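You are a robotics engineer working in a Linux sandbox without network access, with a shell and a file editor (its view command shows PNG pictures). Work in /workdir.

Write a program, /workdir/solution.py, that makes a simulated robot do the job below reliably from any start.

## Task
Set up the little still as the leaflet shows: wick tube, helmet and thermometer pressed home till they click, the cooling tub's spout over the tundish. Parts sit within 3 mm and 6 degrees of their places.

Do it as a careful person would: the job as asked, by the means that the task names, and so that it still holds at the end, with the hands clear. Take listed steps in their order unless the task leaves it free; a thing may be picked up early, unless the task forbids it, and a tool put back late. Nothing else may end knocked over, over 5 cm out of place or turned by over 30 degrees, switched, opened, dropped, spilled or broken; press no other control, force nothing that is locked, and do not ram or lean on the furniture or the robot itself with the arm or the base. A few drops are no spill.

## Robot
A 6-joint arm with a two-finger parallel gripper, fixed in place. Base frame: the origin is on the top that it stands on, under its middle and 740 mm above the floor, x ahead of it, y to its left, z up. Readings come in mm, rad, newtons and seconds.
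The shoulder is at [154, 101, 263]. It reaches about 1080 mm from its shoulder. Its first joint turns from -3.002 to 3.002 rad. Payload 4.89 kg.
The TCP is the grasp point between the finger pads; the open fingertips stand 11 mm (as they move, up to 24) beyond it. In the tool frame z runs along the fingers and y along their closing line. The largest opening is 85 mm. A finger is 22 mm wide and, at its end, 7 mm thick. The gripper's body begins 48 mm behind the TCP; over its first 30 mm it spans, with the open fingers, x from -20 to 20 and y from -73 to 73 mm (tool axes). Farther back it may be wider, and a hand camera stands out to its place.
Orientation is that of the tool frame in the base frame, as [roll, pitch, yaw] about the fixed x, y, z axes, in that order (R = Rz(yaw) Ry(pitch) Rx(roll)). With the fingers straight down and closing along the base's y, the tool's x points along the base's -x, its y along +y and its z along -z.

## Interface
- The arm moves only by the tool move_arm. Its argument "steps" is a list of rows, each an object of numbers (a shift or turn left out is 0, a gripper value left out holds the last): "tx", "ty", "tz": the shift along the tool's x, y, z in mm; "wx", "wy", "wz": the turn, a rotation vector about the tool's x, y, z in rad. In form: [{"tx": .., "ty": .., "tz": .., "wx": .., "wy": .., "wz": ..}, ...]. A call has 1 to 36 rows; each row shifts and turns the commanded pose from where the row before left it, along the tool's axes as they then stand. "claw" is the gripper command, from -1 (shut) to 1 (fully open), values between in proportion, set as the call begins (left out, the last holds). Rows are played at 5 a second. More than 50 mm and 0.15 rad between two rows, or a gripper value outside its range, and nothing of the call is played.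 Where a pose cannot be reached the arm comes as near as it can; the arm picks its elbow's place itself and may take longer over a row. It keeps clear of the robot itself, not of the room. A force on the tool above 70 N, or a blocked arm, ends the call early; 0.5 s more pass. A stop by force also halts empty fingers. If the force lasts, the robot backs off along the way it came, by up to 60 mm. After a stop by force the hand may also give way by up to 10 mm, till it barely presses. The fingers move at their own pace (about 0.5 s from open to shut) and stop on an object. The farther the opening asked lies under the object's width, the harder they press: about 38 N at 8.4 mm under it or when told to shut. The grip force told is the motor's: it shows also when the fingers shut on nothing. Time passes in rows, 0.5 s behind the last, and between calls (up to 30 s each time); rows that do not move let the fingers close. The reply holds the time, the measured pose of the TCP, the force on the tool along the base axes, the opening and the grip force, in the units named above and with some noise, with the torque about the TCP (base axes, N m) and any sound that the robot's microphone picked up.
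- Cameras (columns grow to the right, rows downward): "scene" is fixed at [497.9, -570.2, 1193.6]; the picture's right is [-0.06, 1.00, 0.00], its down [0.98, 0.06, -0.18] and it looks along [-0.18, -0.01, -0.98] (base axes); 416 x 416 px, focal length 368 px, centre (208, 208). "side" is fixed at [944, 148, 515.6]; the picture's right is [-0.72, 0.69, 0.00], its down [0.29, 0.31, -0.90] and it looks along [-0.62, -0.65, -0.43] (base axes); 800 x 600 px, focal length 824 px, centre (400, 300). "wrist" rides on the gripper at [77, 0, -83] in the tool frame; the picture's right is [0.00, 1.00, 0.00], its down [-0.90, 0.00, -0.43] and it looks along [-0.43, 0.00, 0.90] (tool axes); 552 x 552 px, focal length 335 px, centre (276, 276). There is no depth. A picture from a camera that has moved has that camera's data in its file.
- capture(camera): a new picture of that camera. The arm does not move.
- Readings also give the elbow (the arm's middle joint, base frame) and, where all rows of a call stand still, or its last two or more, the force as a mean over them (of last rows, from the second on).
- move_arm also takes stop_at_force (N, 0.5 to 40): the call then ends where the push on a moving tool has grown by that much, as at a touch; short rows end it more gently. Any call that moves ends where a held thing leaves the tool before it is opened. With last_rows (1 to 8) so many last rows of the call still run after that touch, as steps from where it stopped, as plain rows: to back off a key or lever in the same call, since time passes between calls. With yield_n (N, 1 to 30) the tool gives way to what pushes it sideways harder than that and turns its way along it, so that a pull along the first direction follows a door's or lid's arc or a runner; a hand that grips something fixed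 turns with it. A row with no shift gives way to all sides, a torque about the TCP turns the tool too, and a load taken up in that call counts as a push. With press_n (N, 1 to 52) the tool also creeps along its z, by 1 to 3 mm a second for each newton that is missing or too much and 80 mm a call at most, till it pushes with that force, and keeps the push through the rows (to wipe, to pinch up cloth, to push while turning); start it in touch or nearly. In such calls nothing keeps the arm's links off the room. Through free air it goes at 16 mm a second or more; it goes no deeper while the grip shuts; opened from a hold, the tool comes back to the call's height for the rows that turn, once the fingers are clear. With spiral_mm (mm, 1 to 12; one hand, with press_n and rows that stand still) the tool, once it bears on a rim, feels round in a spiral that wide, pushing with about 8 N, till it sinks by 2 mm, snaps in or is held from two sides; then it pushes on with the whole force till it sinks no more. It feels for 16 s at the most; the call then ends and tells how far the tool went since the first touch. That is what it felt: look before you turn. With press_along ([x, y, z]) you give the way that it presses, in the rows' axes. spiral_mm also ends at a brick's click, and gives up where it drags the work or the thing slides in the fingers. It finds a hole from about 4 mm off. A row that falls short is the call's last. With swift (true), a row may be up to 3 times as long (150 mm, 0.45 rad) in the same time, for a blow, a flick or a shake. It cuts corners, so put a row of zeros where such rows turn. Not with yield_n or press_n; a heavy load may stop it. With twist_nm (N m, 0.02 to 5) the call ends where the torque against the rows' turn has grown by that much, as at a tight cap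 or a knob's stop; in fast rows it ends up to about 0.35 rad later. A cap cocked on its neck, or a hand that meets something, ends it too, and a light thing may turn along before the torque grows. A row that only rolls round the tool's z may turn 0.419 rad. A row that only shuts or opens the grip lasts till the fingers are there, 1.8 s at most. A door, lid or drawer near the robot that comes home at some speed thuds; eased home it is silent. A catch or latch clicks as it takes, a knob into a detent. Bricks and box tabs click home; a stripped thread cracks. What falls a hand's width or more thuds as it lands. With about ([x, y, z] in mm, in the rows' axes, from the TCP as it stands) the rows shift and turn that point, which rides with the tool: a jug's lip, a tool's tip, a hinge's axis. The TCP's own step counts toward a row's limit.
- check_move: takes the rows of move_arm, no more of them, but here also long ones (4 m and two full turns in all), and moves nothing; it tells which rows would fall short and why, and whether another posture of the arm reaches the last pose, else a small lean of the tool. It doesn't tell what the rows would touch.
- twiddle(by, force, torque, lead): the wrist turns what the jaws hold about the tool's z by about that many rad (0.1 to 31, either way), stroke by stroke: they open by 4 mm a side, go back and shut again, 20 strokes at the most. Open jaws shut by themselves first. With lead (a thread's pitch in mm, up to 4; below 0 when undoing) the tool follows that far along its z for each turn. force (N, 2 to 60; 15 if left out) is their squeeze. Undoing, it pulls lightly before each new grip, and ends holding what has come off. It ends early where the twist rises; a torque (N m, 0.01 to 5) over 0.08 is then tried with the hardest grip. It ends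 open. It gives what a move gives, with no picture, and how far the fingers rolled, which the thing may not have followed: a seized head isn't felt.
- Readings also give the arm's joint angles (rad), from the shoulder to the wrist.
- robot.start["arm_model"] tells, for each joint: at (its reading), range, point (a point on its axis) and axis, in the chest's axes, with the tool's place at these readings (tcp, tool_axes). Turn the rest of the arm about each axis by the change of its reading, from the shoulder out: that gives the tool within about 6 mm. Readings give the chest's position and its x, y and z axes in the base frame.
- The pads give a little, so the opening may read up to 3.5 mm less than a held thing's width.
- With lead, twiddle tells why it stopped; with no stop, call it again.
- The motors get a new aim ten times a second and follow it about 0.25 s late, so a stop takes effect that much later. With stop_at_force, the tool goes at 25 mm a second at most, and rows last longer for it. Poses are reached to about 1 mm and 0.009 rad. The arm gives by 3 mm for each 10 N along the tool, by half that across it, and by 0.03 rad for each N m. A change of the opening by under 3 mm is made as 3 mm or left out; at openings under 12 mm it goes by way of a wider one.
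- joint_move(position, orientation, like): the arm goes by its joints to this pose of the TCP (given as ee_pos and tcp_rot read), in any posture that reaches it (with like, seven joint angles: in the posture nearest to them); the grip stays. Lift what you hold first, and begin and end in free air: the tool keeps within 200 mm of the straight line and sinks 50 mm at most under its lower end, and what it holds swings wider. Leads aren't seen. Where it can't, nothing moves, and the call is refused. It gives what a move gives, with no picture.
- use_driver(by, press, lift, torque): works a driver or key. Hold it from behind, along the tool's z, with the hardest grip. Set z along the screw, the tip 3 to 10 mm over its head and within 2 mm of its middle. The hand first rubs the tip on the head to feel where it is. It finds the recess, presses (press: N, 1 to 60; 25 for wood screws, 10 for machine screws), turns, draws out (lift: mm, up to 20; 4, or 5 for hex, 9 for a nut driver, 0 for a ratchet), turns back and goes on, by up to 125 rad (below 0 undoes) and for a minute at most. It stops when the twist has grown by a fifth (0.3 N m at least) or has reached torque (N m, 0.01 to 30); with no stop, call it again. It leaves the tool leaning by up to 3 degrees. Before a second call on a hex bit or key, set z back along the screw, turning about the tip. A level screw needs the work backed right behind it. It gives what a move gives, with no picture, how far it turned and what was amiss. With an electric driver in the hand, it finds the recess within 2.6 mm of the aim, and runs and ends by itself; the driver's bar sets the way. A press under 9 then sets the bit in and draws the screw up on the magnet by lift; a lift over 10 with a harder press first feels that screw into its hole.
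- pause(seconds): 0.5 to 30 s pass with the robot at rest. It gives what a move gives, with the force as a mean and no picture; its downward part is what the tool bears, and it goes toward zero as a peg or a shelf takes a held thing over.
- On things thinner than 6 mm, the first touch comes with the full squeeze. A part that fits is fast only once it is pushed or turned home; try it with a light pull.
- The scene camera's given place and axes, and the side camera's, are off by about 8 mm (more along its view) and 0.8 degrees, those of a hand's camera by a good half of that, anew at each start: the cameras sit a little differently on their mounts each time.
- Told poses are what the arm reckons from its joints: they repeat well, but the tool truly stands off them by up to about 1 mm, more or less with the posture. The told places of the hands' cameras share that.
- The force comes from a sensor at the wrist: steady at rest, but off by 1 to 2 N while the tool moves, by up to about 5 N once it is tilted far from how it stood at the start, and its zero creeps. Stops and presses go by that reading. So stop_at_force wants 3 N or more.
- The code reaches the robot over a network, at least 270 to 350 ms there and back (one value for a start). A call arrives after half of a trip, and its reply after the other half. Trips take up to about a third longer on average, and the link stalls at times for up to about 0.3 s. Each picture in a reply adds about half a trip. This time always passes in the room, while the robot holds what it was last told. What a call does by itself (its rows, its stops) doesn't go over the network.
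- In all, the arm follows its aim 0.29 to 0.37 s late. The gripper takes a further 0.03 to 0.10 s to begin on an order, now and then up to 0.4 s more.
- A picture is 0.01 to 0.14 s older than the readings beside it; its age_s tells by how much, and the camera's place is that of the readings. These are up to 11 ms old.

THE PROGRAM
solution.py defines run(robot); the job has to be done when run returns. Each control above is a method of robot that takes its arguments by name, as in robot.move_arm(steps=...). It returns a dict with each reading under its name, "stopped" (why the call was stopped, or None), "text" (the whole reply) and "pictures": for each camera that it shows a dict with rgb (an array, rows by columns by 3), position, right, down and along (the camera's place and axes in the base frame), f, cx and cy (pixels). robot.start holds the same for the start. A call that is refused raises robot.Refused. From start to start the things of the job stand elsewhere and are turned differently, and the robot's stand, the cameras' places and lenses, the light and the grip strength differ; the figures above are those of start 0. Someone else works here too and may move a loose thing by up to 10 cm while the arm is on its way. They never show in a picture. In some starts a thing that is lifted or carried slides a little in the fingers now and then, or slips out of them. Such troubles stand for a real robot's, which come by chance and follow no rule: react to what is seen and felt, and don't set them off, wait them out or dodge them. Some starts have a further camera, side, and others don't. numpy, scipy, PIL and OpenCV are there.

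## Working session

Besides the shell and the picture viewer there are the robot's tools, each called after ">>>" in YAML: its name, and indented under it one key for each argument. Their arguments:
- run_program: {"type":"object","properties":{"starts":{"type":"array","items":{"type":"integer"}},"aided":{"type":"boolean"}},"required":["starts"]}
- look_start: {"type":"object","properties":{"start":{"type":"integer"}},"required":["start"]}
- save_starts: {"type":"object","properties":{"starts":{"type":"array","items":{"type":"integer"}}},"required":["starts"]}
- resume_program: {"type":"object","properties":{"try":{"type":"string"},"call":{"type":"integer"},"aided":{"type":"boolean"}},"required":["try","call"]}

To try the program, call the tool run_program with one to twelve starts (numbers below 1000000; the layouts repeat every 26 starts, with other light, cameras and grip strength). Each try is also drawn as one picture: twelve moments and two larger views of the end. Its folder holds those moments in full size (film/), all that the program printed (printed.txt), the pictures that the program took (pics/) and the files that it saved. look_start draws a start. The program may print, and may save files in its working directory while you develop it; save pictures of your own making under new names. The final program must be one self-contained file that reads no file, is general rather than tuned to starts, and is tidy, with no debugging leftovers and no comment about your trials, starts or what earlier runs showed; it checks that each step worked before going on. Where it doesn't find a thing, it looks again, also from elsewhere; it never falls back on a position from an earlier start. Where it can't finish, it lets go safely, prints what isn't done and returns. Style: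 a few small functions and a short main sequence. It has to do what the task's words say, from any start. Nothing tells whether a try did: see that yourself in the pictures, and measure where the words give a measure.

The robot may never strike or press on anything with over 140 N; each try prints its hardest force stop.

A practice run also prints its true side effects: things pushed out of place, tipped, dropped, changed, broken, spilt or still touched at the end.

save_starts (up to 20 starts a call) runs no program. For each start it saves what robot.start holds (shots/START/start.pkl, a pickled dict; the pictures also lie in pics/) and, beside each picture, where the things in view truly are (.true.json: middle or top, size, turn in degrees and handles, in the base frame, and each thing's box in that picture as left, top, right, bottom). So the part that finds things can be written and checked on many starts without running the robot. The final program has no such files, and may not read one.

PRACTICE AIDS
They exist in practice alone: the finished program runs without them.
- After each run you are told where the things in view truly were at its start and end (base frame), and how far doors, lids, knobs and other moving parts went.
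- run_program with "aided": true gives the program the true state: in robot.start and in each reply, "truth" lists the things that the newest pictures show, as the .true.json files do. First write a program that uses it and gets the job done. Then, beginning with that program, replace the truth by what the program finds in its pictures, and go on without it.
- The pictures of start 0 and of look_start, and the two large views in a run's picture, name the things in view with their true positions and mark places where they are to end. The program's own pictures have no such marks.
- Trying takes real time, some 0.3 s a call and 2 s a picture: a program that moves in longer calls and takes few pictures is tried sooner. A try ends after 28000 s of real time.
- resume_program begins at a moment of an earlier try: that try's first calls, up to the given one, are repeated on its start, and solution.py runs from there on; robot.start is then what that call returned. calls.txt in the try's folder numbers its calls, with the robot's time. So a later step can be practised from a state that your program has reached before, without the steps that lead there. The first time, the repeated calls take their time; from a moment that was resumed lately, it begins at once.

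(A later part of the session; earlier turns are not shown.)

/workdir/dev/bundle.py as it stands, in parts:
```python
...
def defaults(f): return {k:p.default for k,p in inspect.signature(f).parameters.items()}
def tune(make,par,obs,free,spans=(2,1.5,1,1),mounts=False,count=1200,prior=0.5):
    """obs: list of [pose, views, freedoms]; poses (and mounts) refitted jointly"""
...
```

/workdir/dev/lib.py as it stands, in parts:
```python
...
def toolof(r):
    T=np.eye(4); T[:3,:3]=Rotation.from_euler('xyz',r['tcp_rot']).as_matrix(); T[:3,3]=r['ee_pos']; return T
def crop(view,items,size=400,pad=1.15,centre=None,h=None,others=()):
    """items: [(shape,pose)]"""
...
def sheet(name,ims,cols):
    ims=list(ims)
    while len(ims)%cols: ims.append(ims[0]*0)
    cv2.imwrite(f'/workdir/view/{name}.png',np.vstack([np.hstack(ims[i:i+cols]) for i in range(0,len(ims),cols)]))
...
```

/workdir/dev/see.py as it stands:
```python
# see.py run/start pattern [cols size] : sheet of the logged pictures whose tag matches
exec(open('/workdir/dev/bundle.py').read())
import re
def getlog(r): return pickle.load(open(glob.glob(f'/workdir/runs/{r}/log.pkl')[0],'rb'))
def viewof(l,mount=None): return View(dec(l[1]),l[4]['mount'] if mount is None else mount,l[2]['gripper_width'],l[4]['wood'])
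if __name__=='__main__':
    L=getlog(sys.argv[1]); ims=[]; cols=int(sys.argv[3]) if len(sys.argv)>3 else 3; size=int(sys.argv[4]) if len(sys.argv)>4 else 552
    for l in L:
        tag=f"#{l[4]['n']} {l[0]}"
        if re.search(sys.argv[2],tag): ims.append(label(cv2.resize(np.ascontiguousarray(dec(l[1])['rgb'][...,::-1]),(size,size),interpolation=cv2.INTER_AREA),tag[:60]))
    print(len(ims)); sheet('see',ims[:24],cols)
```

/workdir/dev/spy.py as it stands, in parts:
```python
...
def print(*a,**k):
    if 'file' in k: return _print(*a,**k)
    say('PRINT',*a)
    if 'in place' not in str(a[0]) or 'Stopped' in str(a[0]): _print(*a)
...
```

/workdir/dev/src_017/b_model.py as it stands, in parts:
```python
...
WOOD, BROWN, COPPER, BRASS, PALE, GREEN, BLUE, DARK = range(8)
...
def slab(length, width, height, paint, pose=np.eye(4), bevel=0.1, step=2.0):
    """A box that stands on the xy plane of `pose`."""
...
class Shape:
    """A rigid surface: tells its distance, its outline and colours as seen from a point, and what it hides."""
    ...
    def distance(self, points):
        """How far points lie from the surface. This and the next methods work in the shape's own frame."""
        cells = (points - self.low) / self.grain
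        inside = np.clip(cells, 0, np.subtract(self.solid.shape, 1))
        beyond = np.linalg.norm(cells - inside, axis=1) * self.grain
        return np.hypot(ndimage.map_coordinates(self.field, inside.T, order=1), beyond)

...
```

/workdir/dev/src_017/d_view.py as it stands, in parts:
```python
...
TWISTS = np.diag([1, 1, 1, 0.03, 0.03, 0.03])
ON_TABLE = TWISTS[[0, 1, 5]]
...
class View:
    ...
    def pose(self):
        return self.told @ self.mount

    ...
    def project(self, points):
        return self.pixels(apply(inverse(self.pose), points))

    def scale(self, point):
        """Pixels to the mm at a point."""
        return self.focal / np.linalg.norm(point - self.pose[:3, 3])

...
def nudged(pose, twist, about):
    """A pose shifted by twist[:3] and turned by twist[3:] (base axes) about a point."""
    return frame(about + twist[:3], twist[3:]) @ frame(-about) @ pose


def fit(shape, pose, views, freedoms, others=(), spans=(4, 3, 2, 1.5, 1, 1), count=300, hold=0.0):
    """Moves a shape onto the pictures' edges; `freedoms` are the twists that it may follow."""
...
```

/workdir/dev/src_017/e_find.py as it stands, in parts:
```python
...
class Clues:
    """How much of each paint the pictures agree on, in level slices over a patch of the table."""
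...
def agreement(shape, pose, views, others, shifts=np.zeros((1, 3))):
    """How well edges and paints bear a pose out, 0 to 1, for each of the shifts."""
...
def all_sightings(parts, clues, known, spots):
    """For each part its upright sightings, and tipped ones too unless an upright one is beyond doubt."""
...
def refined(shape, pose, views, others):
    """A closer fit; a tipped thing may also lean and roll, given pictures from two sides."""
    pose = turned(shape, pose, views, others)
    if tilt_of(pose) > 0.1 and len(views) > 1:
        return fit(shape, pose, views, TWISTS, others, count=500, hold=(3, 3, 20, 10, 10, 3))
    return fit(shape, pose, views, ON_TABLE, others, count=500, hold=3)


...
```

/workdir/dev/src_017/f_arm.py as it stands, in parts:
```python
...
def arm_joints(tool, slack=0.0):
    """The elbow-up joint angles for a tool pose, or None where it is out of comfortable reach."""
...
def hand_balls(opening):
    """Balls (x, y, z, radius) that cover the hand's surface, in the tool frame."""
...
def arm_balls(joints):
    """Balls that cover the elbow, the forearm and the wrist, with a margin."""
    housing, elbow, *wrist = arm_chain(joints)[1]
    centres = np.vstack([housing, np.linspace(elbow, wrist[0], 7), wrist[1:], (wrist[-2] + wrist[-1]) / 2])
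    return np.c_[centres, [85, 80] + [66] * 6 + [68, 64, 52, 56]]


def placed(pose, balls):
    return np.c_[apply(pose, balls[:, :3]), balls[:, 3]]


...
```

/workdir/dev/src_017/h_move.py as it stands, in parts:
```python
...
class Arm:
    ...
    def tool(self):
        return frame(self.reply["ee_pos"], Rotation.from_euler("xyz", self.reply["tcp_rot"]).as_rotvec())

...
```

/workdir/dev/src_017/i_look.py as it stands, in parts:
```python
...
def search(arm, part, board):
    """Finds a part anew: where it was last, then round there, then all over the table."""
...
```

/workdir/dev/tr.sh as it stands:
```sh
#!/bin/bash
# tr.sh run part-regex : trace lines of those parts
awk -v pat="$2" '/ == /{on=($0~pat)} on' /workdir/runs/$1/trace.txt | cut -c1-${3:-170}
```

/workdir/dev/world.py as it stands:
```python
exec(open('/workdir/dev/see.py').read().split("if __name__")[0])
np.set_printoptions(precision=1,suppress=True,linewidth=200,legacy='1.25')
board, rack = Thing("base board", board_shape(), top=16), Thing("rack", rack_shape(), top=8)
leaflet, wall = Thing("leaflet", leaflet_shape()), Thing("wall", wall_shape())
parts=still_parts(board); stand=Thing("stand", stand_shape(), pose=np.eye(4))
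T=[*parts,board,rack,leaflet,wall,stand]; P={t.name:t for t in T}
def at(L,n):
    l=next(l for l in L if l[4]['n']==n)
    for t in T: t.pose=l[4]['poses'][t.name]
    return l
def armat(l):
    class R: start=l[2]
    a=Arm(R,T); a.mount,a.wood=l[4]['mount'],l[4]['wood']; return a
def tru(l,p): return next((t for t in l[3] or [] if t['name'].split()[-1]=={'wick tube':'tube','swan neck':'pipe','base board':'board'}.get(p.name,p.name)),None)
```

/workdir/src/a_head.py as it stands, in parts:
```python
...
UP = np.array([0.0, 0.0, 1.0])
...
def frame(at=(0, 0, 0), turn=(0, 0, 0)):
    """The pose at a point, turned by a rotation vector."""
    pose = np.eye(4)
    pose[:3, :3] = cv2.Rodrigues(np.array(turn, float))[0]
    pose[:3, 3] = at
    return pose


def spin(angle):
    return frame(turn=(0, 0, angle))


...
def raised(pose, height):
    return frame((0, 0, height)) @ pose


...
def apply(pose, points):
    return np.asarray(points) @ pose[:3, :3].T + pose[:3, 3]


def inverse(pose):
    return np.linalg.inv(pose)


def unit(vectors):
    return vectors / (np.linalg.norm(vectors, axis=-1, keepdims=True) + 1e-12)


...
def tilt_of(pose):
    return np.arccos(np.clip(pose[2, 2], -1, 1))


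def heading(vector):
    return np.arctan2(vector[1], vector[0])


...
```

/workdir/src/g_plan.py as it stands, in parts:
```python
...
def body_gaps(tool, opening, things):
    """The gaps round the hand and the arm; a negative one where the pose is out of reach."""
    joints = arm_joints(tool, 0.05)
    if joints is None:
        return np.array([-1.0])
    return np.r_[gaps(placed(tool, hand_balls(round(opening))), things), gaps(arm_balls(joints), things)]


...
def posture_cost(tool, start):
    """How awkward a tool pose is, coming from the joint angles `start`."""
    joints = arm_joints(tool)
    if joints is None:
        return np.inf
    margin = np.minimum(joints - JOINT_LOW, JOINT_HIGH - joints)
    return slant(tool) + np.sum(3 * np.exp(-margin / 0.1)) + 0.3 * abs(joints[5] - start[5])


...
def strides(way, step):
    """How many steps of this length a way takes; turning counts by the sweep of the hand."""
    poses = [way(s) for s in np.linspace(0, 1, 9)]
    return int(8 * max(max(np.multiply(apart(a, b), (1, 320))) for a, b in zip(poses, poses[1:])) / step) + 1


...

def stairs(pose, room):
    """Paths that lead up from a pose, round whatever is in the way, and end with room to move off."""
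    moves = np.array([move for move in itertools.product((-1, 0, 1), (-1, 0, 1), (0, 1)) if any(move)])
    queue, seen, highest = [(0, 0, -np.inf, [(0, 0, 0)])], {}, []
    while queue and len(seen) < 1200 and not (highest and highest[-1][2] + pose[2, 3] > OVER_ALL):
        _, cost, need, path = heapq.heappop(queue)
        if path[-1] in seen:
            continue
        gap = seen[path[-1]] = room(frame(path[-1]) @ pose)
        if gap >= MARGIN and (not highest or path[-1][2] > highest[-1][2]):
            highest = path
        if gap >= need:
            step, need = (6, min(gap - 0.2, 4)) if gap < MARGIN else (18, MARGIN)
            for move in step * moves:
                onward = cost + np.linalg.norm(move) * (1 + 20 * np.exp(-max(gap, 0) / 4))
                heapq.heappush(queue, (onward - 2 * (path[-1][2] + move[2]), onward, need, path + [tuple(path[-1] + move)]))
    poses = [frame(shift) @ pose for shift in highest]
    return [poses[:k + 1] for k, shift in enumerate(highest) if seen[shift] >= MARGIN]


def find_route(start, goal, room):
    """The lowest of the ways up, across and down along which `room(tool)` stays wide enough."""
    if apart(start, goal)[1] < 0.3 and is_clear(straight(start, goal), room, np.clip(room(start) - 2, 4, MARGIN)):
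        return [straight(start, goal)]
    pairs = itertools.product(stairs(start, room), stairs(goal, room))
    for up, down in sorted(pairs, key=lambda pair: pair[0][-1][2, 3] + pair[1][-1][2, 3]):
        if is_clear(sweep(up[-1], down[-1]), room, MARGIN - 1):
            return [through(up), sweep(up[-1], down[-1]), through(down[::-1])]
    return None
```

View /workdir/view/see.png

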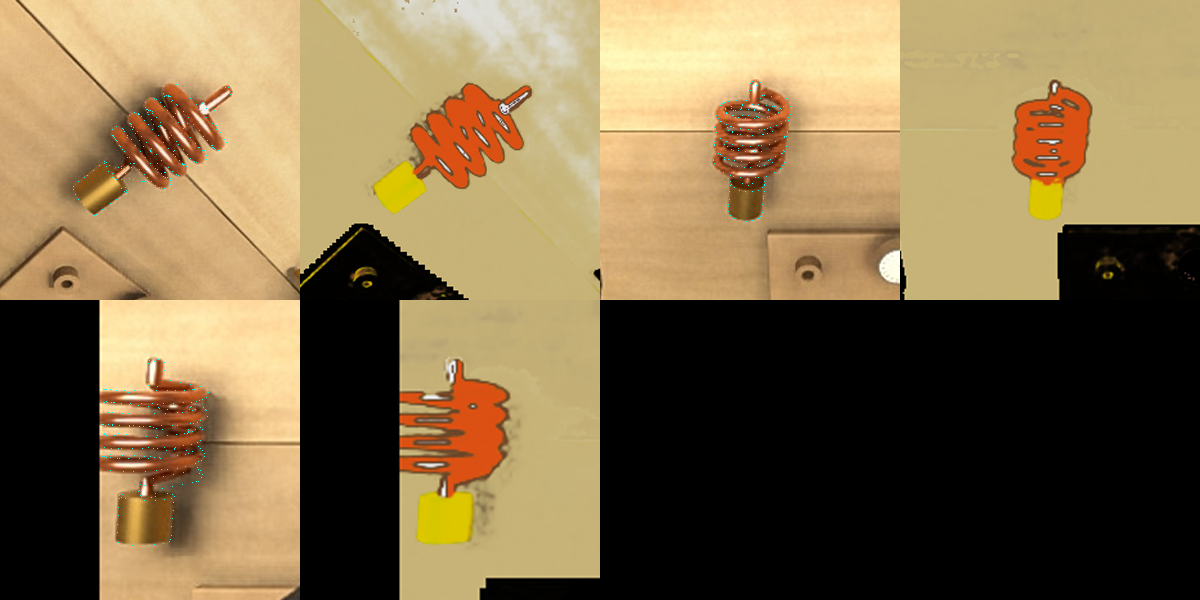

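```bash
cd /workdir && export OMP_NUM_THREADS=1 OPENBLAS_NUM_THREADS=1 && cat > /tmp/t.py <<'E'
exec(open('/workdir/dev/world.py').read())
p=P['worm']; sh=p.shape
def rolled(shape,pose,views,others,n=12):
    fits=[fit(shape,pose@spin(t),views,TWISTS,others,(4,3,2,1.5),200,(3,3,20,10,10,3)) for t in np.arange(n)*2*np.pi/n]
    return max(fits,key=lambda q:agreement(shape,q,views,others)[0])
def rep(tag,q,V,t,oth): print('  ',tag,f"{agreement(sh,q,V,oth)[0]:.2f}",apply(q,sh.middle)-t['centre'],f"tilt {np.degrees(tilt_of(q)):.1f}/{t['tilt']} head {np.degrees(heading(q[:3,2])):.0f} roll {np.degrees(heading(q[2,:3])):.0f} low {apply(q,sh.hull)[:,2].min():.1f}")
for r,groups in (('017_start40',[(36,42),(570,577),(670,676)]),('017_start29',[(381,387),(437,443),(443,450)]),('017_start4',[(428,434)]),('017_start8',[(393,398)])):
    L=getlog(r)
    for a,b in groups:
        ls=[l for l in L if a<l[4]['n']<=b]; at(L,ls[-1][4]['n']); oth=[t for t in T if t.pose is not None and t is not p]; V=[viewof(l) for l in ls]
        t=next((tru(l,p) for l in ls if tru(l,p)),None); print(r,a,b,len(V))
        if not t: continue
        C=Clues(V,frame((*t['centre'][:2],0)),(45,45),3,oth); s,q=all_sightings([p],C,oth,2)[p][0]; rep('sight',q,V,t,oth)
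        rep('old',refined(sh,q,V,oth),V,t,oth)
        for k in range(2): t0=time.time(); q=rolled(sh,q,V,oth); rep(f'roll {time.time()-t0:.1f}s',q,V,t,oth)
E
python /tmp/t.py
```

```text
017_start40 36 42 3
   sight 0.28 [ 0.2 -1.3  0.7] tilt 90.0/90 head 179 roll 120 low 0.0
   old 0.54 [ 0.5 -0.3  0.7] tilt 89.9/90 head 174 roll -172 low 0.1
   roll 0.2s 0.56 [-0.3 -0.2  0.6] tilt 90.0/90 head 174 roll 150 low -0.1
   roll 0.2s 0.54 [ 0.4 -0.4  0.7] tilt 90.0/90 head 173 roll -180 low -0.0
017_start40 570 577 3
   sight 0.27 [-0.2 -2.1  0.7] tilt 90.0/90 head -179 roll -120 low 0.0
   old 0.26 [-0.1 -1.7  0.8] tilt 89.9/90 head 179 roll 124 low 0.0
   roll 0.2s 0.48 [ 0.2 -0.9  0.6] tilt 89.7/90 head 175 roll 180 low -0.2
   roll 0.2s 0.54 [-0.5 -0.4  0.5] tilt 89.8/90 head 174 roll 150 low -0.3
017_start40 670 676 3
   sight 0.55 [ 0.4 -0.5  0.7] tilt 90.0/90 head 174 roll 180 low 0.0
   old 0.55 [ 0.3 -0.5  0.7] tilt 89.9/90 head 173 roll -180 low -0.1
   roll 0.2s 0.55 [ 0.3 -0.4  0.7] tilt 90.0/90 head 174 roll -180 low -0.1
   roll 0.2s 0.55 [ 0.3 -0.4  0.6] tilt 89.9/90 head 173 roll -180 low -0.1
017_start29 381 387 2
   sight 0.37 [ 0.7 -1.5 -1.9] tilt 36.0/30 head 119 roll -120 low 0.0
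   old 0.36 [ 0.2 -1.3 -1.9] tilt 35.7/30 head 119 roll -120 low -0.1
   roll 0.2s 0.39 [ 0.3 -1.1 -2. ] tilt 35.7/30 head 119 roll -90 low -0.1
   roll 0.2s 0.38 [ 0.3 -1.3 -1.9] tilt 35.5/30 head 119 roll 180 low -1.2
017_start29 437 443 3
   sight 0.32 [-0.3 -2.4 -1.9] tilt 36.0/30 head 120 roll -120 low 0.0
   old 0.34 [-0.1 -2.3 -2.1] tilt 34.9/30 head 120 roll -120 low -0.6
   roll 0.3s 0.34 [-0.1 -2.2 -2. ] tilt 34.9/30 head 120 roll 30 low -0.5
   roll 0.3s 0.35 [ 0.1 -1.9 -2. ] tilt 33.8/30 head 119 roll 30 low -1.0
017_start29 443 450 3
   sight 0.31 [ 1.3 -2.9 -1.3] tilt 36.0/30 head 121 roll -150 low 0.0
   old 0.31 [ 1.  -2.5 -1.4] tilt 35.4/30 head 120 roll -150 low -0.1
   roll 0.3s 0.34 [ 1.1 -2.7 -1.4] tilt 35.5/30 head 121 roll -150 low -0.1
   roll 0.3s 0.34 [ 0.9 -1.5 -1.4] tilt 34.3/30 head 120 roll 119 low -0.1
017_start4 428 434 3
   sight 0.37 [-0.8 -0.7  0.7] tilt 90.0/90 head 95 roll 90 low 0.0
   old 0.50 [-0.7 -0.9  0.7] tilt 90.0/90 head 98 roll 74 low 0.4
   roll 0.3s 0.47 [-0.7 -1.2  0.7] tilt 90.0/90 head 98 roll 90 low 0.0
   roll 0.3s 0.50 [-0.6 -1.3  0.7] tilt 90.0/90 head 98 roll 90 low -0.0
017_start8 393 398 2
   sight 0.56 [-1.  -0.3  0.7] tilt 90.0/90 head 10 roll 30 low 8.0
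   old 0.52 [-1.1 -0.1  0.8] tilt 90.6/90 head 10 roll 30 low 8.0
   roll 0.2s 0.58 [-0.4  0.1  0.7] tilt 90.4/90 head 10 roll -0 low 8.0
   roll 0.2s 0.59 [0.1 0.2 0.8] tilt 90.4/90 head 10 roll -30 low 8.0
```

```bash
cd /workdir && export OMP_NUM_THREADS=1 OPENBLAS_NUM_THREADS=1 && cat > /tmp/t2.py <<'E'
exec(open('/tmp/t.py').read().split("for r,groups")[0])
L=getlog('017_start29'); ls=[l for l in L if 381<l[4]['n']<=450 and 'look_at' in l[0] and l[4]['n'] not in (435,)]; ls=[l for l in ls if l[4]['n']<403]
at(L,405); oth=[t for t in T if t.pose is not None and t is not p]; V=[viewof(l) for l in ls]; t=tru(ls[0],p); q0=p.pose; print(len(V),t)
res=[]
for d in range(-10,5,2):
    for roll in range(0,360,30):
        ax=unit(np.cross(UP,q0[:3,2])); q=nudged(q0,np.r_[0,0,0,ax*np.radians(d)],apply(q0,(0,0,70)))@spin(np.radians(roll)); q=raised(q,-apply(q,sh.hull)[:,2].min())
        q=fit(sh,q,V,TWISTS,oth,(4,3,2,1.5,1,1),300,(3,3,20,1,1,1)); res.append((agreement(sh,q,V,oth)[0],q))
res.sort(key=lambda r:-r[0])
for s,q in res[:4]: rep('',q,V,t,oth)
sheet('see',[crop(v,[(sh,res[0][1])],400) for v in V]+[crop(v,[],400,centre=v.project(apply(q0,sh.middle)),h=sh.reach*v.scale(apply(q0,sh.middle))*1.15) for v in V],4)
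E
python /tmp/t2.py
```

```text
4 {'name': 'copper worm', 'centre': [227.0, -383.0, 37.0], 'size': [42.0, 42.0, 84.0], 'yaw': -139.0, 'tilt': 30, 'foot_top_z': [-12.0, 87.0]}
    0.48 [ 0.6 -0.6  0.6] tilt 29.8/30 head 118 roll 54 low 0.3
    0.48 [ 0.7 -0.9  0.1] tilt 30.0/30 head 118 roll 85 low -0.1
    0.46 [ 0.6 -0.8  0.5] tilt 29.9/30 head 118 roll 84 low 0.2
    0.46 [ 0.6 -0.6  0.2] tilt 29.7/30 head 118 roll 55 low -0.1
```

View /workdir/view/see.png

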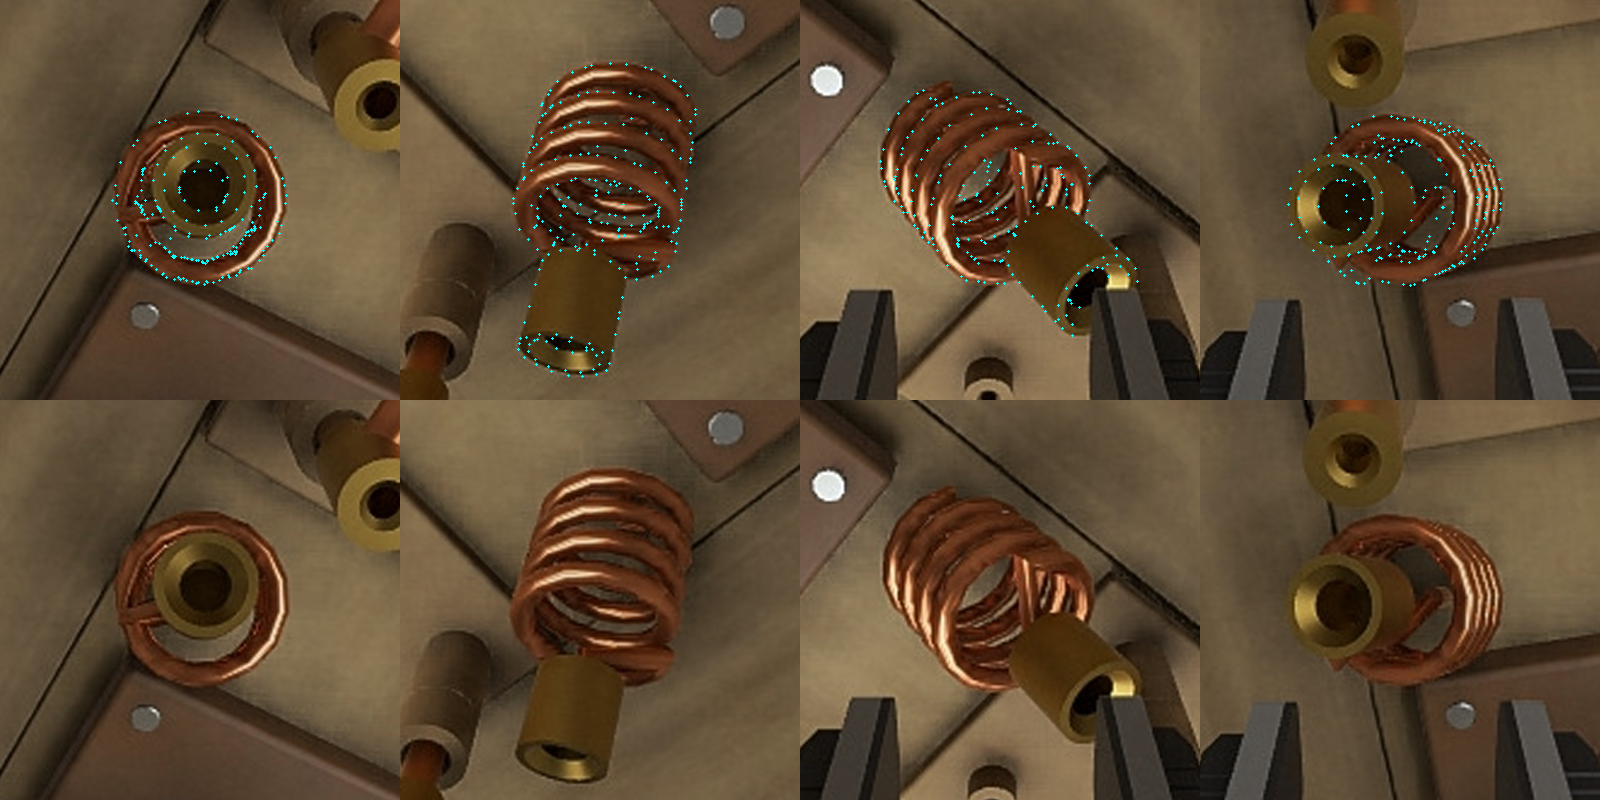

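```bash
cd /workdir && grep -B2 -A14 "left the tool" runs/017_start40/trace.txt runs/017_start45/trace.txt -h | cut -c1-200; grep -l "left the tool" runs/*/trace.txt; sed -n 133,140p runs/017_start40/calls.txt | cut -c1-150
```

```text
#135   locate 0.51 moved [-0.7 -0.4  0. ] err [ 0.3 -0.2 -0.5] tilt 0.0/0
#136   take width 43.6 F [-0.2 -0.9 -1. ]
#138    MOVE burner:follow<travel<put [] wrist_force: [0.2, -0.1, 0.3] | gripper_width: 0.0 | stopped in row 21: the held thing left the tool
#138   put TROUBLE it slipped out of the fingers
#138 PRINT burner: it slipped out of the fingers
#140   let_go 
#144   locate TROUBLE it is not where it was
#151   identify found [('burner', 0.52)] missing []
#151   search 
#155   locate 0.35 moved [ 0.1 -0.3 -0. ] err [-0.4 -0.   0.1] tilt 138.2/138
#155   study  8s
#155   plan_move cost 4.0 w 44 lift 20 lean 18/30 at [ 322.8 -427.1   46.5]
#155   plan_move cost 17.3 w 44 lift 17 lean 15/75 at [ 396.6 -760.2   38.6] 26s
#155   plan_regrip  26s
#158   locate 0.45 moved [0.9 0.  0. ] err [ 0.5 -0.   0.1] tilt 138.2/138
#164   locate 0.51 moved [-0.2  0.1 -0.1] err [ 0.3  0.2 -0. ] tilt 138.4/138
#170   locate 0.52 moved [ 0.9 -1.3  0. ] err [ 0.3 -1.2 -0. ] tilt 138.4/138
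--
#343   locate 0.61 moved [-0. -0.  0.] err [ 0.6  0.1 -0.5] tilt 0.0/0
#344   take width 11.6 F [0.4 0.  0.1]
#346    MOVE sieve:follow<travel<put [] wrist_force: [0.5, 0.5, 0.0] | gripper_width: 0.0 | stopped in row 10: the held thing left the tool
#346   put TROUBLE it slipped out of the fingers
#346 PRINT sieve: it slipped out of the fingers
#348   let_go 
#352   locate TROUBLE it is not where it was
#359   identify found [('sieve', 0.7)] missing []
#359   search 
#363   locate 0.68 moved [-0.  -0.1  0. ] err [ 0.1  0.2 -0.5] tilt 0.0/0
#363   study 
#363   plan_move cost 3.8 w 12 lift 14 lean 0/0 at [ 472.1 -726.8   45.2]
#366   locate 0.71 moved [-0.3 -0.1  0. ] err [-0.2  0.1 -0.5] tilt 0.0/0
#372   locate 0.64 moved [ 0.1 -0.   0. ] err [-0.1  0.1 -0.5] tilt 0.0/0
#378   locate 0.63 moved [ 0.1 -0.2  0. ] err [ 0.  -0.1 -0.5] tilt 0.0/0
#379   take width 12.0 F [ 0.4 -0.1  0.1]
#384   check_hold 0.69 d [0.  0.3 0.4] [-0.3  0.   0. ] err [-0.1 -0.8 -0.3] tilt 0.3/0
--
#114   locate 0.72 moved [0.1 0.1 0. ] err [-1.   0.5 -0.5] tilt 0.0/0
#115   take width 15.6 F [ 0.   0.  -0.8]
#116    MOVE wick tube:follow<travel<put [] wrist_force: [-1.0, -0.1, -0.5] | gripper_width: 0.0 | stopped in row 4: the held thing left the tool
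#116   put TROUBLE it slipped out of the fingers
#116 PRINT wick tube: it slipped out of the fingers
#118   let_go 
#122   locate TROUBLE it is not where it was
#130   identify found [('wick tube', 0.64)] missing []
#130   search 
#134   locate 0.75 moved [ 0.1 -0.   0. ] err [-1.4  0.8 -0.5] tilt 0.0/0
#134   study 
#134   plan_move cost 7.5 w 16 lift 14 lean 0/0 at [266.6 473.8  33.1] 12s
#137   locate 0.74 moved [-0.  -0.3  0. ] err [-1.4  0.5 -0.5] tilt 0.0/0
#143   locate 0.75 moved [0.3 0.2 0. ] err [-1.1  0.7 -0.5] tilt 0.0/0
#149   locate 0.60 moved [-1.   0.3  0. ] err [-1.1  0.1 -0.5] tilt 0.0/1
#150   take width 15.9 F [-0.3 -0.7  0.2]
#154   check_hold 0.56 d [ 0.  -0.1  0.1] [0. 0. 0.] err [-0.3  0.8  0.3] tilt 0.3/1
runs/017_start40/trace.txt
runs/017_start45/trace.txt
runs/017_start8/trace.txt
133 448.0 s move_arm
134 449.8 s move_arm
135 450.2 s capture
136 451.9 s move_arm
137 453.7 s move_arm
138 458.6 s move_arm
139 460.6 s move_arm
140 462.5 s move_arm
```

```bash
cd /workdir && python - <<'E'
import re,glob
for f in sorted(glob.glob('runs/01[4-7]*/trace.txt')):
    part=''
    for l in open(f):
        if ' == ' in l: part=l.split()[2]
        m=re.search(r'check_hold (\S+) d \[(.*?)\] \[(.*?)\] err \[(.*?)\] tilt (\S+)/(\d+)',l)
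        if m:
            d,a,e=[[float(x) for x in m[k].split()] for k in (2,3,4)]
            if max(map(abs,d))>1.5 or max(map(abs,a))>2 or max(map(abs,e))>1.8 or abs(float(m[5])-float(m[6]))>2.5: print(f[5:16],part,l.strip()[:150])
E
dev/tr.sh 017_start45 swan 200
```

```text
014_start41 swan #445   check_hold 0.27 d [ 0.  -1.5 -0. ] [-0.2 -0.   1.3] err [ 1.1 -2.5 -0.3] tilt 0.4/1 yaw -1.1
014_start41 swan #494   check_hold 0.50 d [ 0.  -0.6  0. ] [-0.1  0.   0.6] err [ 1.8 -6.6 -3.1] tilt 0.4/1 yaw -0.8
015_start23 worm #544   check_hold 0.41 d [-1.2 -0.1  2.6] [0.  0.2 0. ] err [ 0.6 -1.1 -2.7] tilt 0.2/1
015_start32 tub #343   check_hold 0.43 d [ 0.  -0.1  3.2] [ 0. -0. -0.] err [-0.4 -1.1 -2.2] tilt 0.3/0 yaw -3.7
015_start8/ tundish #334   check_hold 0.10 d [0. 0. 0.] [0. 0. 0.] err [-0.6 -0.1 -0.3] tilt 0.4/6
015_start8/ worm #405   check_hold 0.05 d [0. 0. 0.] [0. 0. 0.] err [ 22.6   5.8 -10.9] tilt 0.2/51
017_start29 worm #421   check_hold 0.26 d [-4.2 -0.   4.3] [0.  0.1 0. ] err [-0.1 -0.4 -9.2] tilt 0.2/4
017_start29 worm #477   check_hold 0.35 d [ 5.9 -0.   2.9] [0.  4.9 0. ] err [-1.  -2.  -1.1] tilt 5.2/4
017_start4/ trivet #160   check_hold 0.38 d [-0.5  0.   1.8] [ 0.  -0.3 -0.1] err [-1.8  0.  -1.6] tilt 0.1/0 yaw -0.3
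017_start40 trivet #277   check_hold 0.42 d [-1.   0.1  1.7] [ 0.  -0.5 -0.4] err [-1.2  0.1 -1.6] tilt 0.7/0 yaw 0.5
017_start45 tundish #383   check_hold 0.47 d [-0.1  0.1  1.6] [-0.  -0.1  0. ] err [ 0.1 -1.  -1.1] tilt 0.6/1
017_start45 swan #488   check_hold 0.55 d [-0. -0.  2.] [-0.  -0.1  0. ] err [-0.4  0.9 -2.3] tilt 0.0/2 yaw 0.5
017_start45 swan #556   check_hold 0.54 d [-0.  -0.1  0. ] [-0.1 -0.   0.2] err [ 2.3  1.9 -0.4] tilt 0.8/6 yaw -1.2
017_start45 thermometer #592   check_hold 0.76 d [-1.2 -0.1 -1. ] [-0. -5. -0.] err [ 0.4  0.2 -0.3] tilt 5.6/1
017_start48 flask #287   check_hold 0.62 d [0.1 0.1 0.3] [ 0.  -0.3 -0.1] err [-2.1 -0.2 -0.1] tilt 0.4/0
#471 == swan neck 1034.7
#471   plan_move cost 1.6 w 8.8 lift 35 lean 0/0 at [219.3 285.5  94.8]
#474   locate 0.86 moved [-0.2  0.6  0. ] err [-0.6  1.7 -0.7] tilt 0.0/0 yaw 0.3
#480   locate 0.75 moved [0.1 0.4 0. ] err [-0.5  2.1 -0.7] tilt 0.0/0 yaw 0.3
#483   locate 0.76 moved [-0.6 -0.1  0. ] err [-0.7  2.  -0.7] tilt 0.0/0 yaw 0.5
#484   take width 8.8 F [-0.8  0.1 -0.1]
#488   check_hold 0.55 d [-0. -0.  2.] [-0.  -0.1  0. ] err [-0.4  0.9 -2.3] tilt 0.0/2 yaw 0.5
#488   sighted helmet [0.1 0.1] + [0. 0.]
#488   sighted worm [0.1 0.1] + [0.4 0. ]
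#493   lower TROUBLE there is nothing where its seat should be
#493   put TROUBLE there is nothing where its seat should be
#493 PRINT swan neck: there is nothing where its seat should be
#500   set_down 
#500   let_go 
#505   locate 0.48 moved [-4.6  2.7  0. ] err [-5.7  5.  10.3] tilt 0.3/0 yaw 0.0
#505   study 
#505   plan_move cost 2.1 w 8.8 lift 29 lean 0/0 at [214.4 288.6 105.7]
#508   locate 0.57 moved [ 3.5 -1.2  0. ] err [-1.6  3.8 10.3] tilt 0.3/0 yaw 0.5
#514   locate 0.42 moved [0.  0.2 0. ] err [-1.5  4.  10.3] tilt 0.3/0 yaw 0.5
#519   take TROUBLE the jaws did not take it
#519 PRINT swan neck: the jaws did not take it
#521   let_go 
#526   locate TROUBLE it is not where it was
#533   identify found [('swan neck', 0.56)] missing []
#533   search 
#537   locate 0.56 moved [-0.1 -0.2  0. ] err [ 0.9  1.4 -0.7] tilt 0.0/5 yaw -0.7
#537   study  11s
#537   plan_move cost 6.9 w 8.8 lift 38 lean 15/15 at [222.8 271.5  95. ]
#540   locate 0.70 moved [0.7 0.7 0. ] err [ 1.3  2.1 -0.7] tilt 0.0/5 yaw -1.0
#546   locate 0.78 moved [0.2 0.  0. ] err [ 1.6  2.2 -0.7] tilt 0.0/5 yaw -0.9
#552   locate 0.74 moved [ 0.2 -0.4  0. ] err [ 1.5  0.8 -0.7] tilt 0.0/5 yaw -1.1
#553   take width 8.8 F [-1.3  0.4  0. ]
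#556   check_hold 0.54 d [-0.  -0.1  0. ] [-0.1 -0.   0.2] err [ 2.3  1.9 -0.4] tilt 0.8/6 yaw -1.2
#556   sighted helmet [-0.3  0.1] + [0. 0.]
#556   sighted worm [-0.3  0.1] + [0.5 0.1]
#561   lower True [ 0.8  0.2 -0.6] F [0.  0.2 1. ]
#563   press clicked False sank [ 0.3 -0.1 -0.1] calls 2 F [ 1.5 -0.1  9.7]
#570   misfit 0.22 score 0.71 d [ 0.4  0.4 -1. ] err [ 0.1  1.3 -0.3] tilt 0.8/0 yaw 0.5
#570   sighted swan neck [0. 0.] + [ 0.  -0.4]
#570 PRINT swan neck: in place
```

```bash
cd /workdir && export OMP_NUM_THREADS=1 OPENBLAS_NUM_THREADS=1 && cat > /tmp/t.py <<'E'
exec(open('/workdir/dev/world.py').read())
L=getlog('017_start40'); last=None
for l in L:
    t=tru(l,leaflet); n=l[4]['n']
    if 60<n<130 or (t and (t['centre'],t['yaw'])!=last):
        at(L,n); arm=armat(l); g=body_gaps(arm.tool,85,[leaflet] if leaflet.pose is not None else [])
        print(n,l[0][:30],arm.tool[:3,3],t and (t['centre'],t['yaw'],t['size']),g.round(), np.array(l[2]['wrist_force']))
    if t: last=t['centre'],t['yaw']
print(leaflet.pose[:3,3],np.degrees(heading(leaflet.pose[:3,0])))
E
python /tmp/t.py | cut -c1-200; grep -h "TRUTH MOVED" runs/017*/trace.txt | cut -c1-120
```

```text
10 :look_at<calibrate_on<find_eve [ 291.9 -485.7  184.8] ([34.0, -726.0, 133.0], 104.0, [420.0, 193.0, 265.0]) [172.  25. 290.  25.] [0.5 0.3 1. ]
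62 :look_at<look_round<find_parts [ 294.9 -499.4  170.1] ([34.0, -726.0, 133.0], 104.0, [420.0, 193.0, 265.0]) [159.  25. 278.  25.] [0.  0.2 0.6]
64 :look_at<look_round<find_parts [ 299.  -464.1  169.2] ([34.0, -726.0, 133.0], 104.0, [420.0, 193.0, 265.0]) [158.  25. 277.  25.] [ 0.3 -0.4  0.5]
66 :look_at<look_round<find_parts [ 322.6 -481.9  168.9] ([34.0, -726.0, 133.0], 104.0, [420.0, 193.0, 265.0]) [158. 277.  25.] [-0.4 -0.2  0.5]
68 :look_at<look_round<find_parts [ 302.3 -317.6  177.6] None [166. 286.] [ 0.2 -0.8  1.3]
71 :look_at<look_round<find_parts [ 230.6 -336.3  165.6] ([34.0, -726.0, 133.0], 104.0, [420.0, 193.0, 265.0]) [153. 265.] [-0.4  0.5  0.5]
73 :look_at<look_round<find_parts [ 273.6 -300.9  177.3] None [166. 285.] [0.6 0.  0.5]
75 :look_at<look_round<find_parts [ 235.2 -458.8  156.5] ([34.0, -726.0, 133.0], 104.0, [420.0, 193.0, 265.0]) [145.  25. 264.  25.] [-0.1  0.6  1.5]
77 :look_at<look_round<find_parts [ 262.1 -482.5  156. ] ([34.0, -726.0, 133.0], 104.0, [420.0, 193.0, 265.0]) [145.  25. 264.  25.] [0.  0.2 0.7]
80 :look_at<look_round<find_parts [ 229.9 -489.1  156.2] ([34.0, -726.0, 133.0], 104.0, [420.0, 193.0, 265.0]) [145.  25. 264.  25.] [0.1 0.5 0.4]
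83 :look_at<look_round<find_parts [  94.6 -577.3  149.6] ([34.0, -726.0, 133.0], 104.0, [420.0, 193.0, 265.0]) [137.  25. 255.  25.] [0.3 0.2 0.9]
85 :look_at<look_round<find_parts [ 101.4 -616.4  147.8] ([34.0, -726.0, 133.0], 104.0, [420.0, 193.0, 265.0]) [136.  21. 253.  25.] [ 0.1 -0.3  1.3]
89 :look_at<look_round<find_parts [  89.8 -602.4  153. ] ([34.0, -726.0, 133.0], 104.0, [420.0, 193.0, 265.0]) [140.  21. 250.  25.] [1.2 0.8 1.7]
92 :look_at<look_round<find_parts [ 195.1 -143.9  166.2] None [153. 266.] [-0.2 -0.4  1.6]
94 :look_at<look_round<find_parts [ 146.5 -151.1  176.7] None [164. 282.] [ 0.   0.2 -0.4]
96 :look_at<look_round<find_parts [ 211.5 -119.1  166.9] None [154. 266.] [-0.1  0.2  1.1]
98 :look_at<look_round<find_parts [ 335.8 -324.8  155.8] None [144. 264.] [-0.3  0.5  1. ]
100 :look_at<look_round<find_parts [ 326.4 -301.3  155.6] None [144. 264.] [0.5 0.1 0.6]
103 :look_at<look_round<find_parts [ 311.9 -358.3  151.9] None [140. 258.  25.] [-0.6 -0.1  0.1]
105 :look_at<look_round<find_parts [ 314.5 -415.4  177.6] ([34.0, -726.0, 133.0], 104.0, [420.0, 193.0, 265.0]) [166.  25. 286.  25.] [-0.8  0.6  1. ]
107 :look_at<look_round<find_parts [ 321.  -379.5  176.5] None [165. 284.  25.] [ 0.3 -0.9  0.8]
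109 :look_at<look_round<find_parts [ 344.1 -399.1  177.9] None [167. 286.  25.] [-0.4  0.2  0.3]
112 :look_at<look_round<find_parts [  40.4 -869.4  243.3] ([34.0, -726.0, 133.0], 104.0, [420.0, 193.0, 265.0]) [232.  20. 351.  25.] [-0.1  0.2  0.1]
115 :look_at<look_round<find_parts [ 143.4 -891.6  173.9] ([34.0, -726.0, 133.0], 104.0, [420.0, 193.0, 265.0]) [161.  25. 273.  25.] [0.8 1.  1.6]
118 :look_at<look_round<find_parts [  37.8 -868.7  243.2] ([34.0, -726.0, 133.0], 104.0, [420.0, 193.0, 265.0]) [232.  18. 351.  25.] [-0.4 -0.3  0.9]
123 burner:take [ 386.8 -760.2   95.9] ([40.0, -727.0, 133.0], 105.0, [420.0, 193.0, 265.0]) [ 85.  25. 204.  25.] [ 0.4 -0.7  0.2]
129 burner:take [ 386.6 -761.2   31. ] ([40.0, -727.0, 133.0], 105.0, [420.0, 193.0, 265.0]) [ 20.  25. 139.  25.] [-0.2  0.3  1.3]
[  33.7 -727.7    0. ] 103.76577635141281
#222    TRUTH MOVED sieve [407.0, -481.0, 16.0] [488.0, -503.0, 16.0] 0
#123    TRUTH MOVED leaflet [34.0, -726.0, 133.0] [40.0, -727.0, 133.0] 0
#49    TRUTH MOVED burner [12.0, 561.0, 16.0] [-58.0, 600.0, 16.0] 0
#311    TRUTH MOVED tundish [394.0, -290.0, 16.0] [364.0, -261.0, 10.0] 60
#559    TRUTH MOVED pipe [154.0, -219.0, 6.0] [150.0, -221.0, 6.0] 90
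#582    TRUTH MOVED pipe [150.0, -222.0, 6.0] [145.0, -223.0, 6.0] 90
```

```bash
cd /workdir && export OMP_NUM_THREADS=1 OPENBLAS_NUM_THREADS=1 && cat > /tmp/t.py <<'E'
exec(open('/workdir/dev/world.py').read())
s=open('dev/src_017/g_plan.py').read(); exec(s[s.index('def stairs('):s.index('def find_route(')])
L=getlog('017_start40'); goal=toolof(at(L,123)[2]); l=at(L,118); at(L,123); arm=armat(l); arm.opening=57
R=find_route(arm.tool,goal,arm.room)
for w in R:
    print('way',w(0)[:3,3],w(1)[:3,3],strides(w,44))
    for s in np.linspace(0,1,strides(w,25)+1):
        t=w(s); hb=placed(t,hand_balls(57)); d=leaflet.shape.distance(apply(inverse(leaflet.pose),hb[:,:3]))-hb[:,3]; ab=arm_balls(arm_joints(t,.1)); e=leaflet.shape.distance(apply(inverse(leaflet.pose),ab[:,:3]))-ab[:,3]
        if min(d.min(),e.min())<45: print('  ',t[:3,3],round(d.min()),hand_balls(57)[d.argmin()],round(e.min()),e.argmin(),arm_joints(t,.1))
print(l[2]['joint angles'],at(L,123)[2]['joint angles'])
ims=[crop(viewof(l),[(leaflet.shape,leaflet.pose)],500,centre=(276,276),h=276) for l in L if l[4]['n'] in (112,115,118)]
sheet('see',ims,3)
E
python /tmp/t.py | cut -c1-200; sed -n 118,123p runs/017_start40/calls.txt
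```

```text
way [  37.8 -868.7  243.2] [  53.9 -859.3  327.2] 3
   [  37.8 -868.7  243.2] 3 [ 8.  28.5 19.4  0. ] 62 10 [-1.8  1.   0.5  1.5  1.6 -0.7]
   [  44.5 -868.7  263.7] 16 [ 8.  28.5 19.4  0. ] 82 10 [-1.7  1.   0.4  1.5  1.6 -0.7]
   [  44.5 -868.7  286.2] 21 [-11.  -28.5  16.9   0. ] 104 10 [-1.7  1.1  0.4  1.4  1.6 -0.7]
   [  45.  -868.1  308.4] 32 [ -8.  -28.5  19.4   0. ] 126 10 [-1.7  1.1  0.2  1.3  1.6 -0.7]
   [  53.9 -859.3  327.2] 33 [ -8.  -28.5  19.4   0. ] 145 10 [-1.7  1.1  0.3  1.3  1.6 -0.7]
way [  53.9 -859.3  327.2] [ 386.8 -760.2   95.9] 10
   [  53.9 -859.3  327.2] 33 [ -8.  -28.5  19.4   0. ] 145 10 [-1.7  1.1  0.3  1.3  1.6 -0.7]
   [  72.9 -861.8  314.4] 28 [ -2.7 -36.   19.4   0. ] 135 10 [-1.7  1.1  0.3  1.4  1.6 -0.7]
   [  92.2 -863.4  301.6] 23 [  8.  -36.   19.4   0. ] 126 10 [-1.7  1.   0.3  1.4  1.6 -0.7]
   [ 111.5 -864.1  288.6] 28 [  7.5 -43.5  12.4   0. ] 120 10 [-1.7  1.   0.4  1.4  1.6 -0.7]
   [ 131.  -863.8  275.6] 35 [ 20.  -61.5 -28.6   4. ] 117 10 [-1.6  1.   0.4  1.5  1.6 -0.7]
way [ 386.8 -760.2   95.9] [ 386.8 -760.2   95.9] 1
[-1.751, 1.045, 0.0, 0.501, 1.543, 1.573, -0.707] [-1.326, 0.997, 0.0, 0.983, 1.979, 1.573, -0.548]
118 416.0 s capture
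119 423.1 s move_arm
120 425.5 s move_arm
121 430.0 s move_arm
122 431.4 s move_arm
123 431.8 s capture
```

View /workdir/view/see.png

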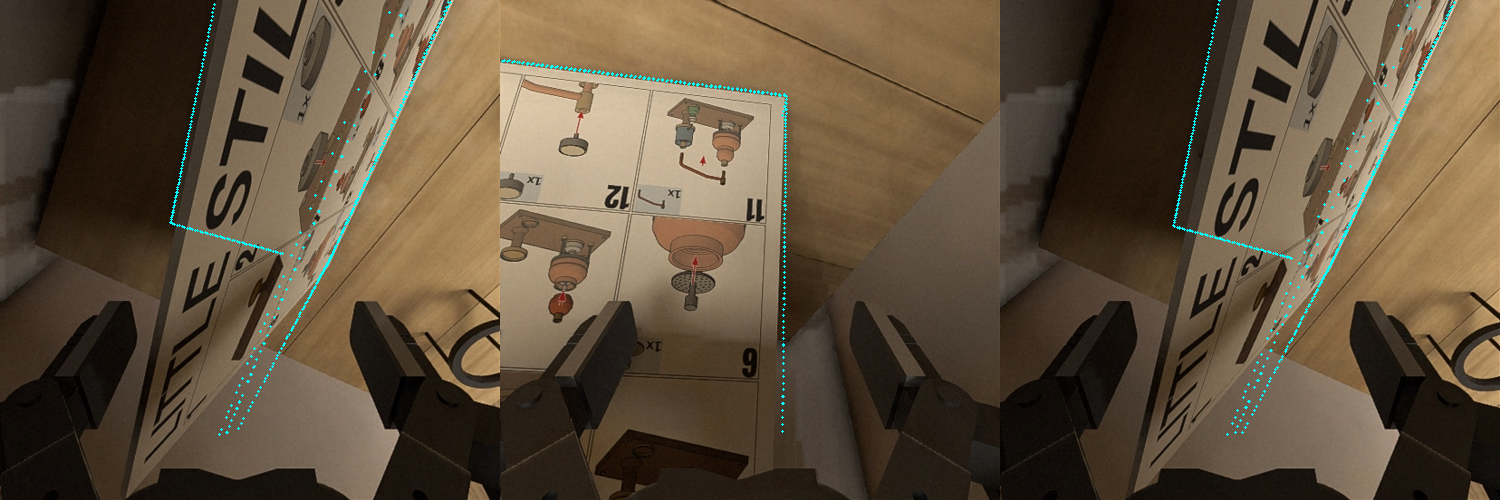

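```bash
cd /workdir && export OMP_NUM_THREADS=1 OPENBLAS_NUM_THREADS=1 && cat > /tmp/t.py <<'E'
exec(open('/workdir/dev/world.py').read())
def mk(y=-96.5,a=113.5,l=292,t=3,w=420):
    sheet = frame((0, y, 0), (a/100, 0, 0)) @ frame((0, l/2, -t))
    return Shape(slab(w, l, t, PALE, sheet, step=3))
obs=[];ims=[]
for r,ns in (('017_start40',(5,10,83,85,89,112,115)),('017_start4',(5,)),('017_start48',(5,))):
    L=getlog(r); mount=L[-1][4]['mount']; ls=[l for l in L if l[4]['n'] in ns or (l[4]['n']<36 and l[4]['n']>2 and tru(l,leaflet))][:11]; at(L,L[-1][4]['n'])
    obs.append([leaflet.pose.copy(),[viewof(l,mount) for l in ls],ON_TABLE]); print(r,[l[4]['n'] for l in ls],tru(ls[-1],leaflet))
par=defaults(mk); par.update(a=108,l=300)
for k in range(3): par=tune(mk,par,obs,['a','l','w'],spans=(16,12,8,5,3,2)[2*k:],prior=.01)
sh=mk(**par)
for o in obs: print(o[0][:3,3],np.degrees(heading(o[0][:3,0])))
ims=[crop(v,[(sh,o[0])],400,centre=(276,276),h=276) for o in obs for v in o[1][:1]+o[1][-(5 if o is obs[0] else 2):]]
sheet('see',ims[:12],4)
E
python /tmp/t.py | cut -c1-250
```

```text
017_start40 [5, 10, 13, 17, 19, 31, 33, 35, 83, 85, 89] {'name': 'leaflet', 'centre': [34.0, -726.0, 133.0], 'size': [420.0, 193.0, 265.0], 'yaw': 104.0, 'tilt': 0, 'foot_top_z': [0.0, 265.0]}
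017_start4 [5, 10, 13, 17, 19, 21, 31, 33, 35] {'name': 'leaflet', 'centre': [46.0, -781.0, 133.0], 'size': [420.0, 193.0, 265.0], 'yaw': 90.0, 'tilt': 0, 'foot_top_z': [0.0, 265.0]}
017_start48 [11, 14, 18, 20, 32, 34] {'name': 'leaflet', 'centre': [-6.0, -794.0, 133.0], 'size': [420.0, 193.0, 265.0], 'yaw': 86.0, 'tilt': 0, 'foot_top_z': [0.0, 265.0]}
{'a': 108.48, 'l': 304.53, 'w': 420.55} rms 0.578
{'a': 108.59, 'l': 304.54, 'w': 420.43} rms 0.577
{'a': 108.64, 'l': 304.55, 'w': 420.44} rms 0.578
[  33.1 -726.7    0. ] 103.74176791539011
[  44.  -781.4    0. ] 90.231156684794
[  -7.4 -793.5    0. ] 86.56478575501497
```

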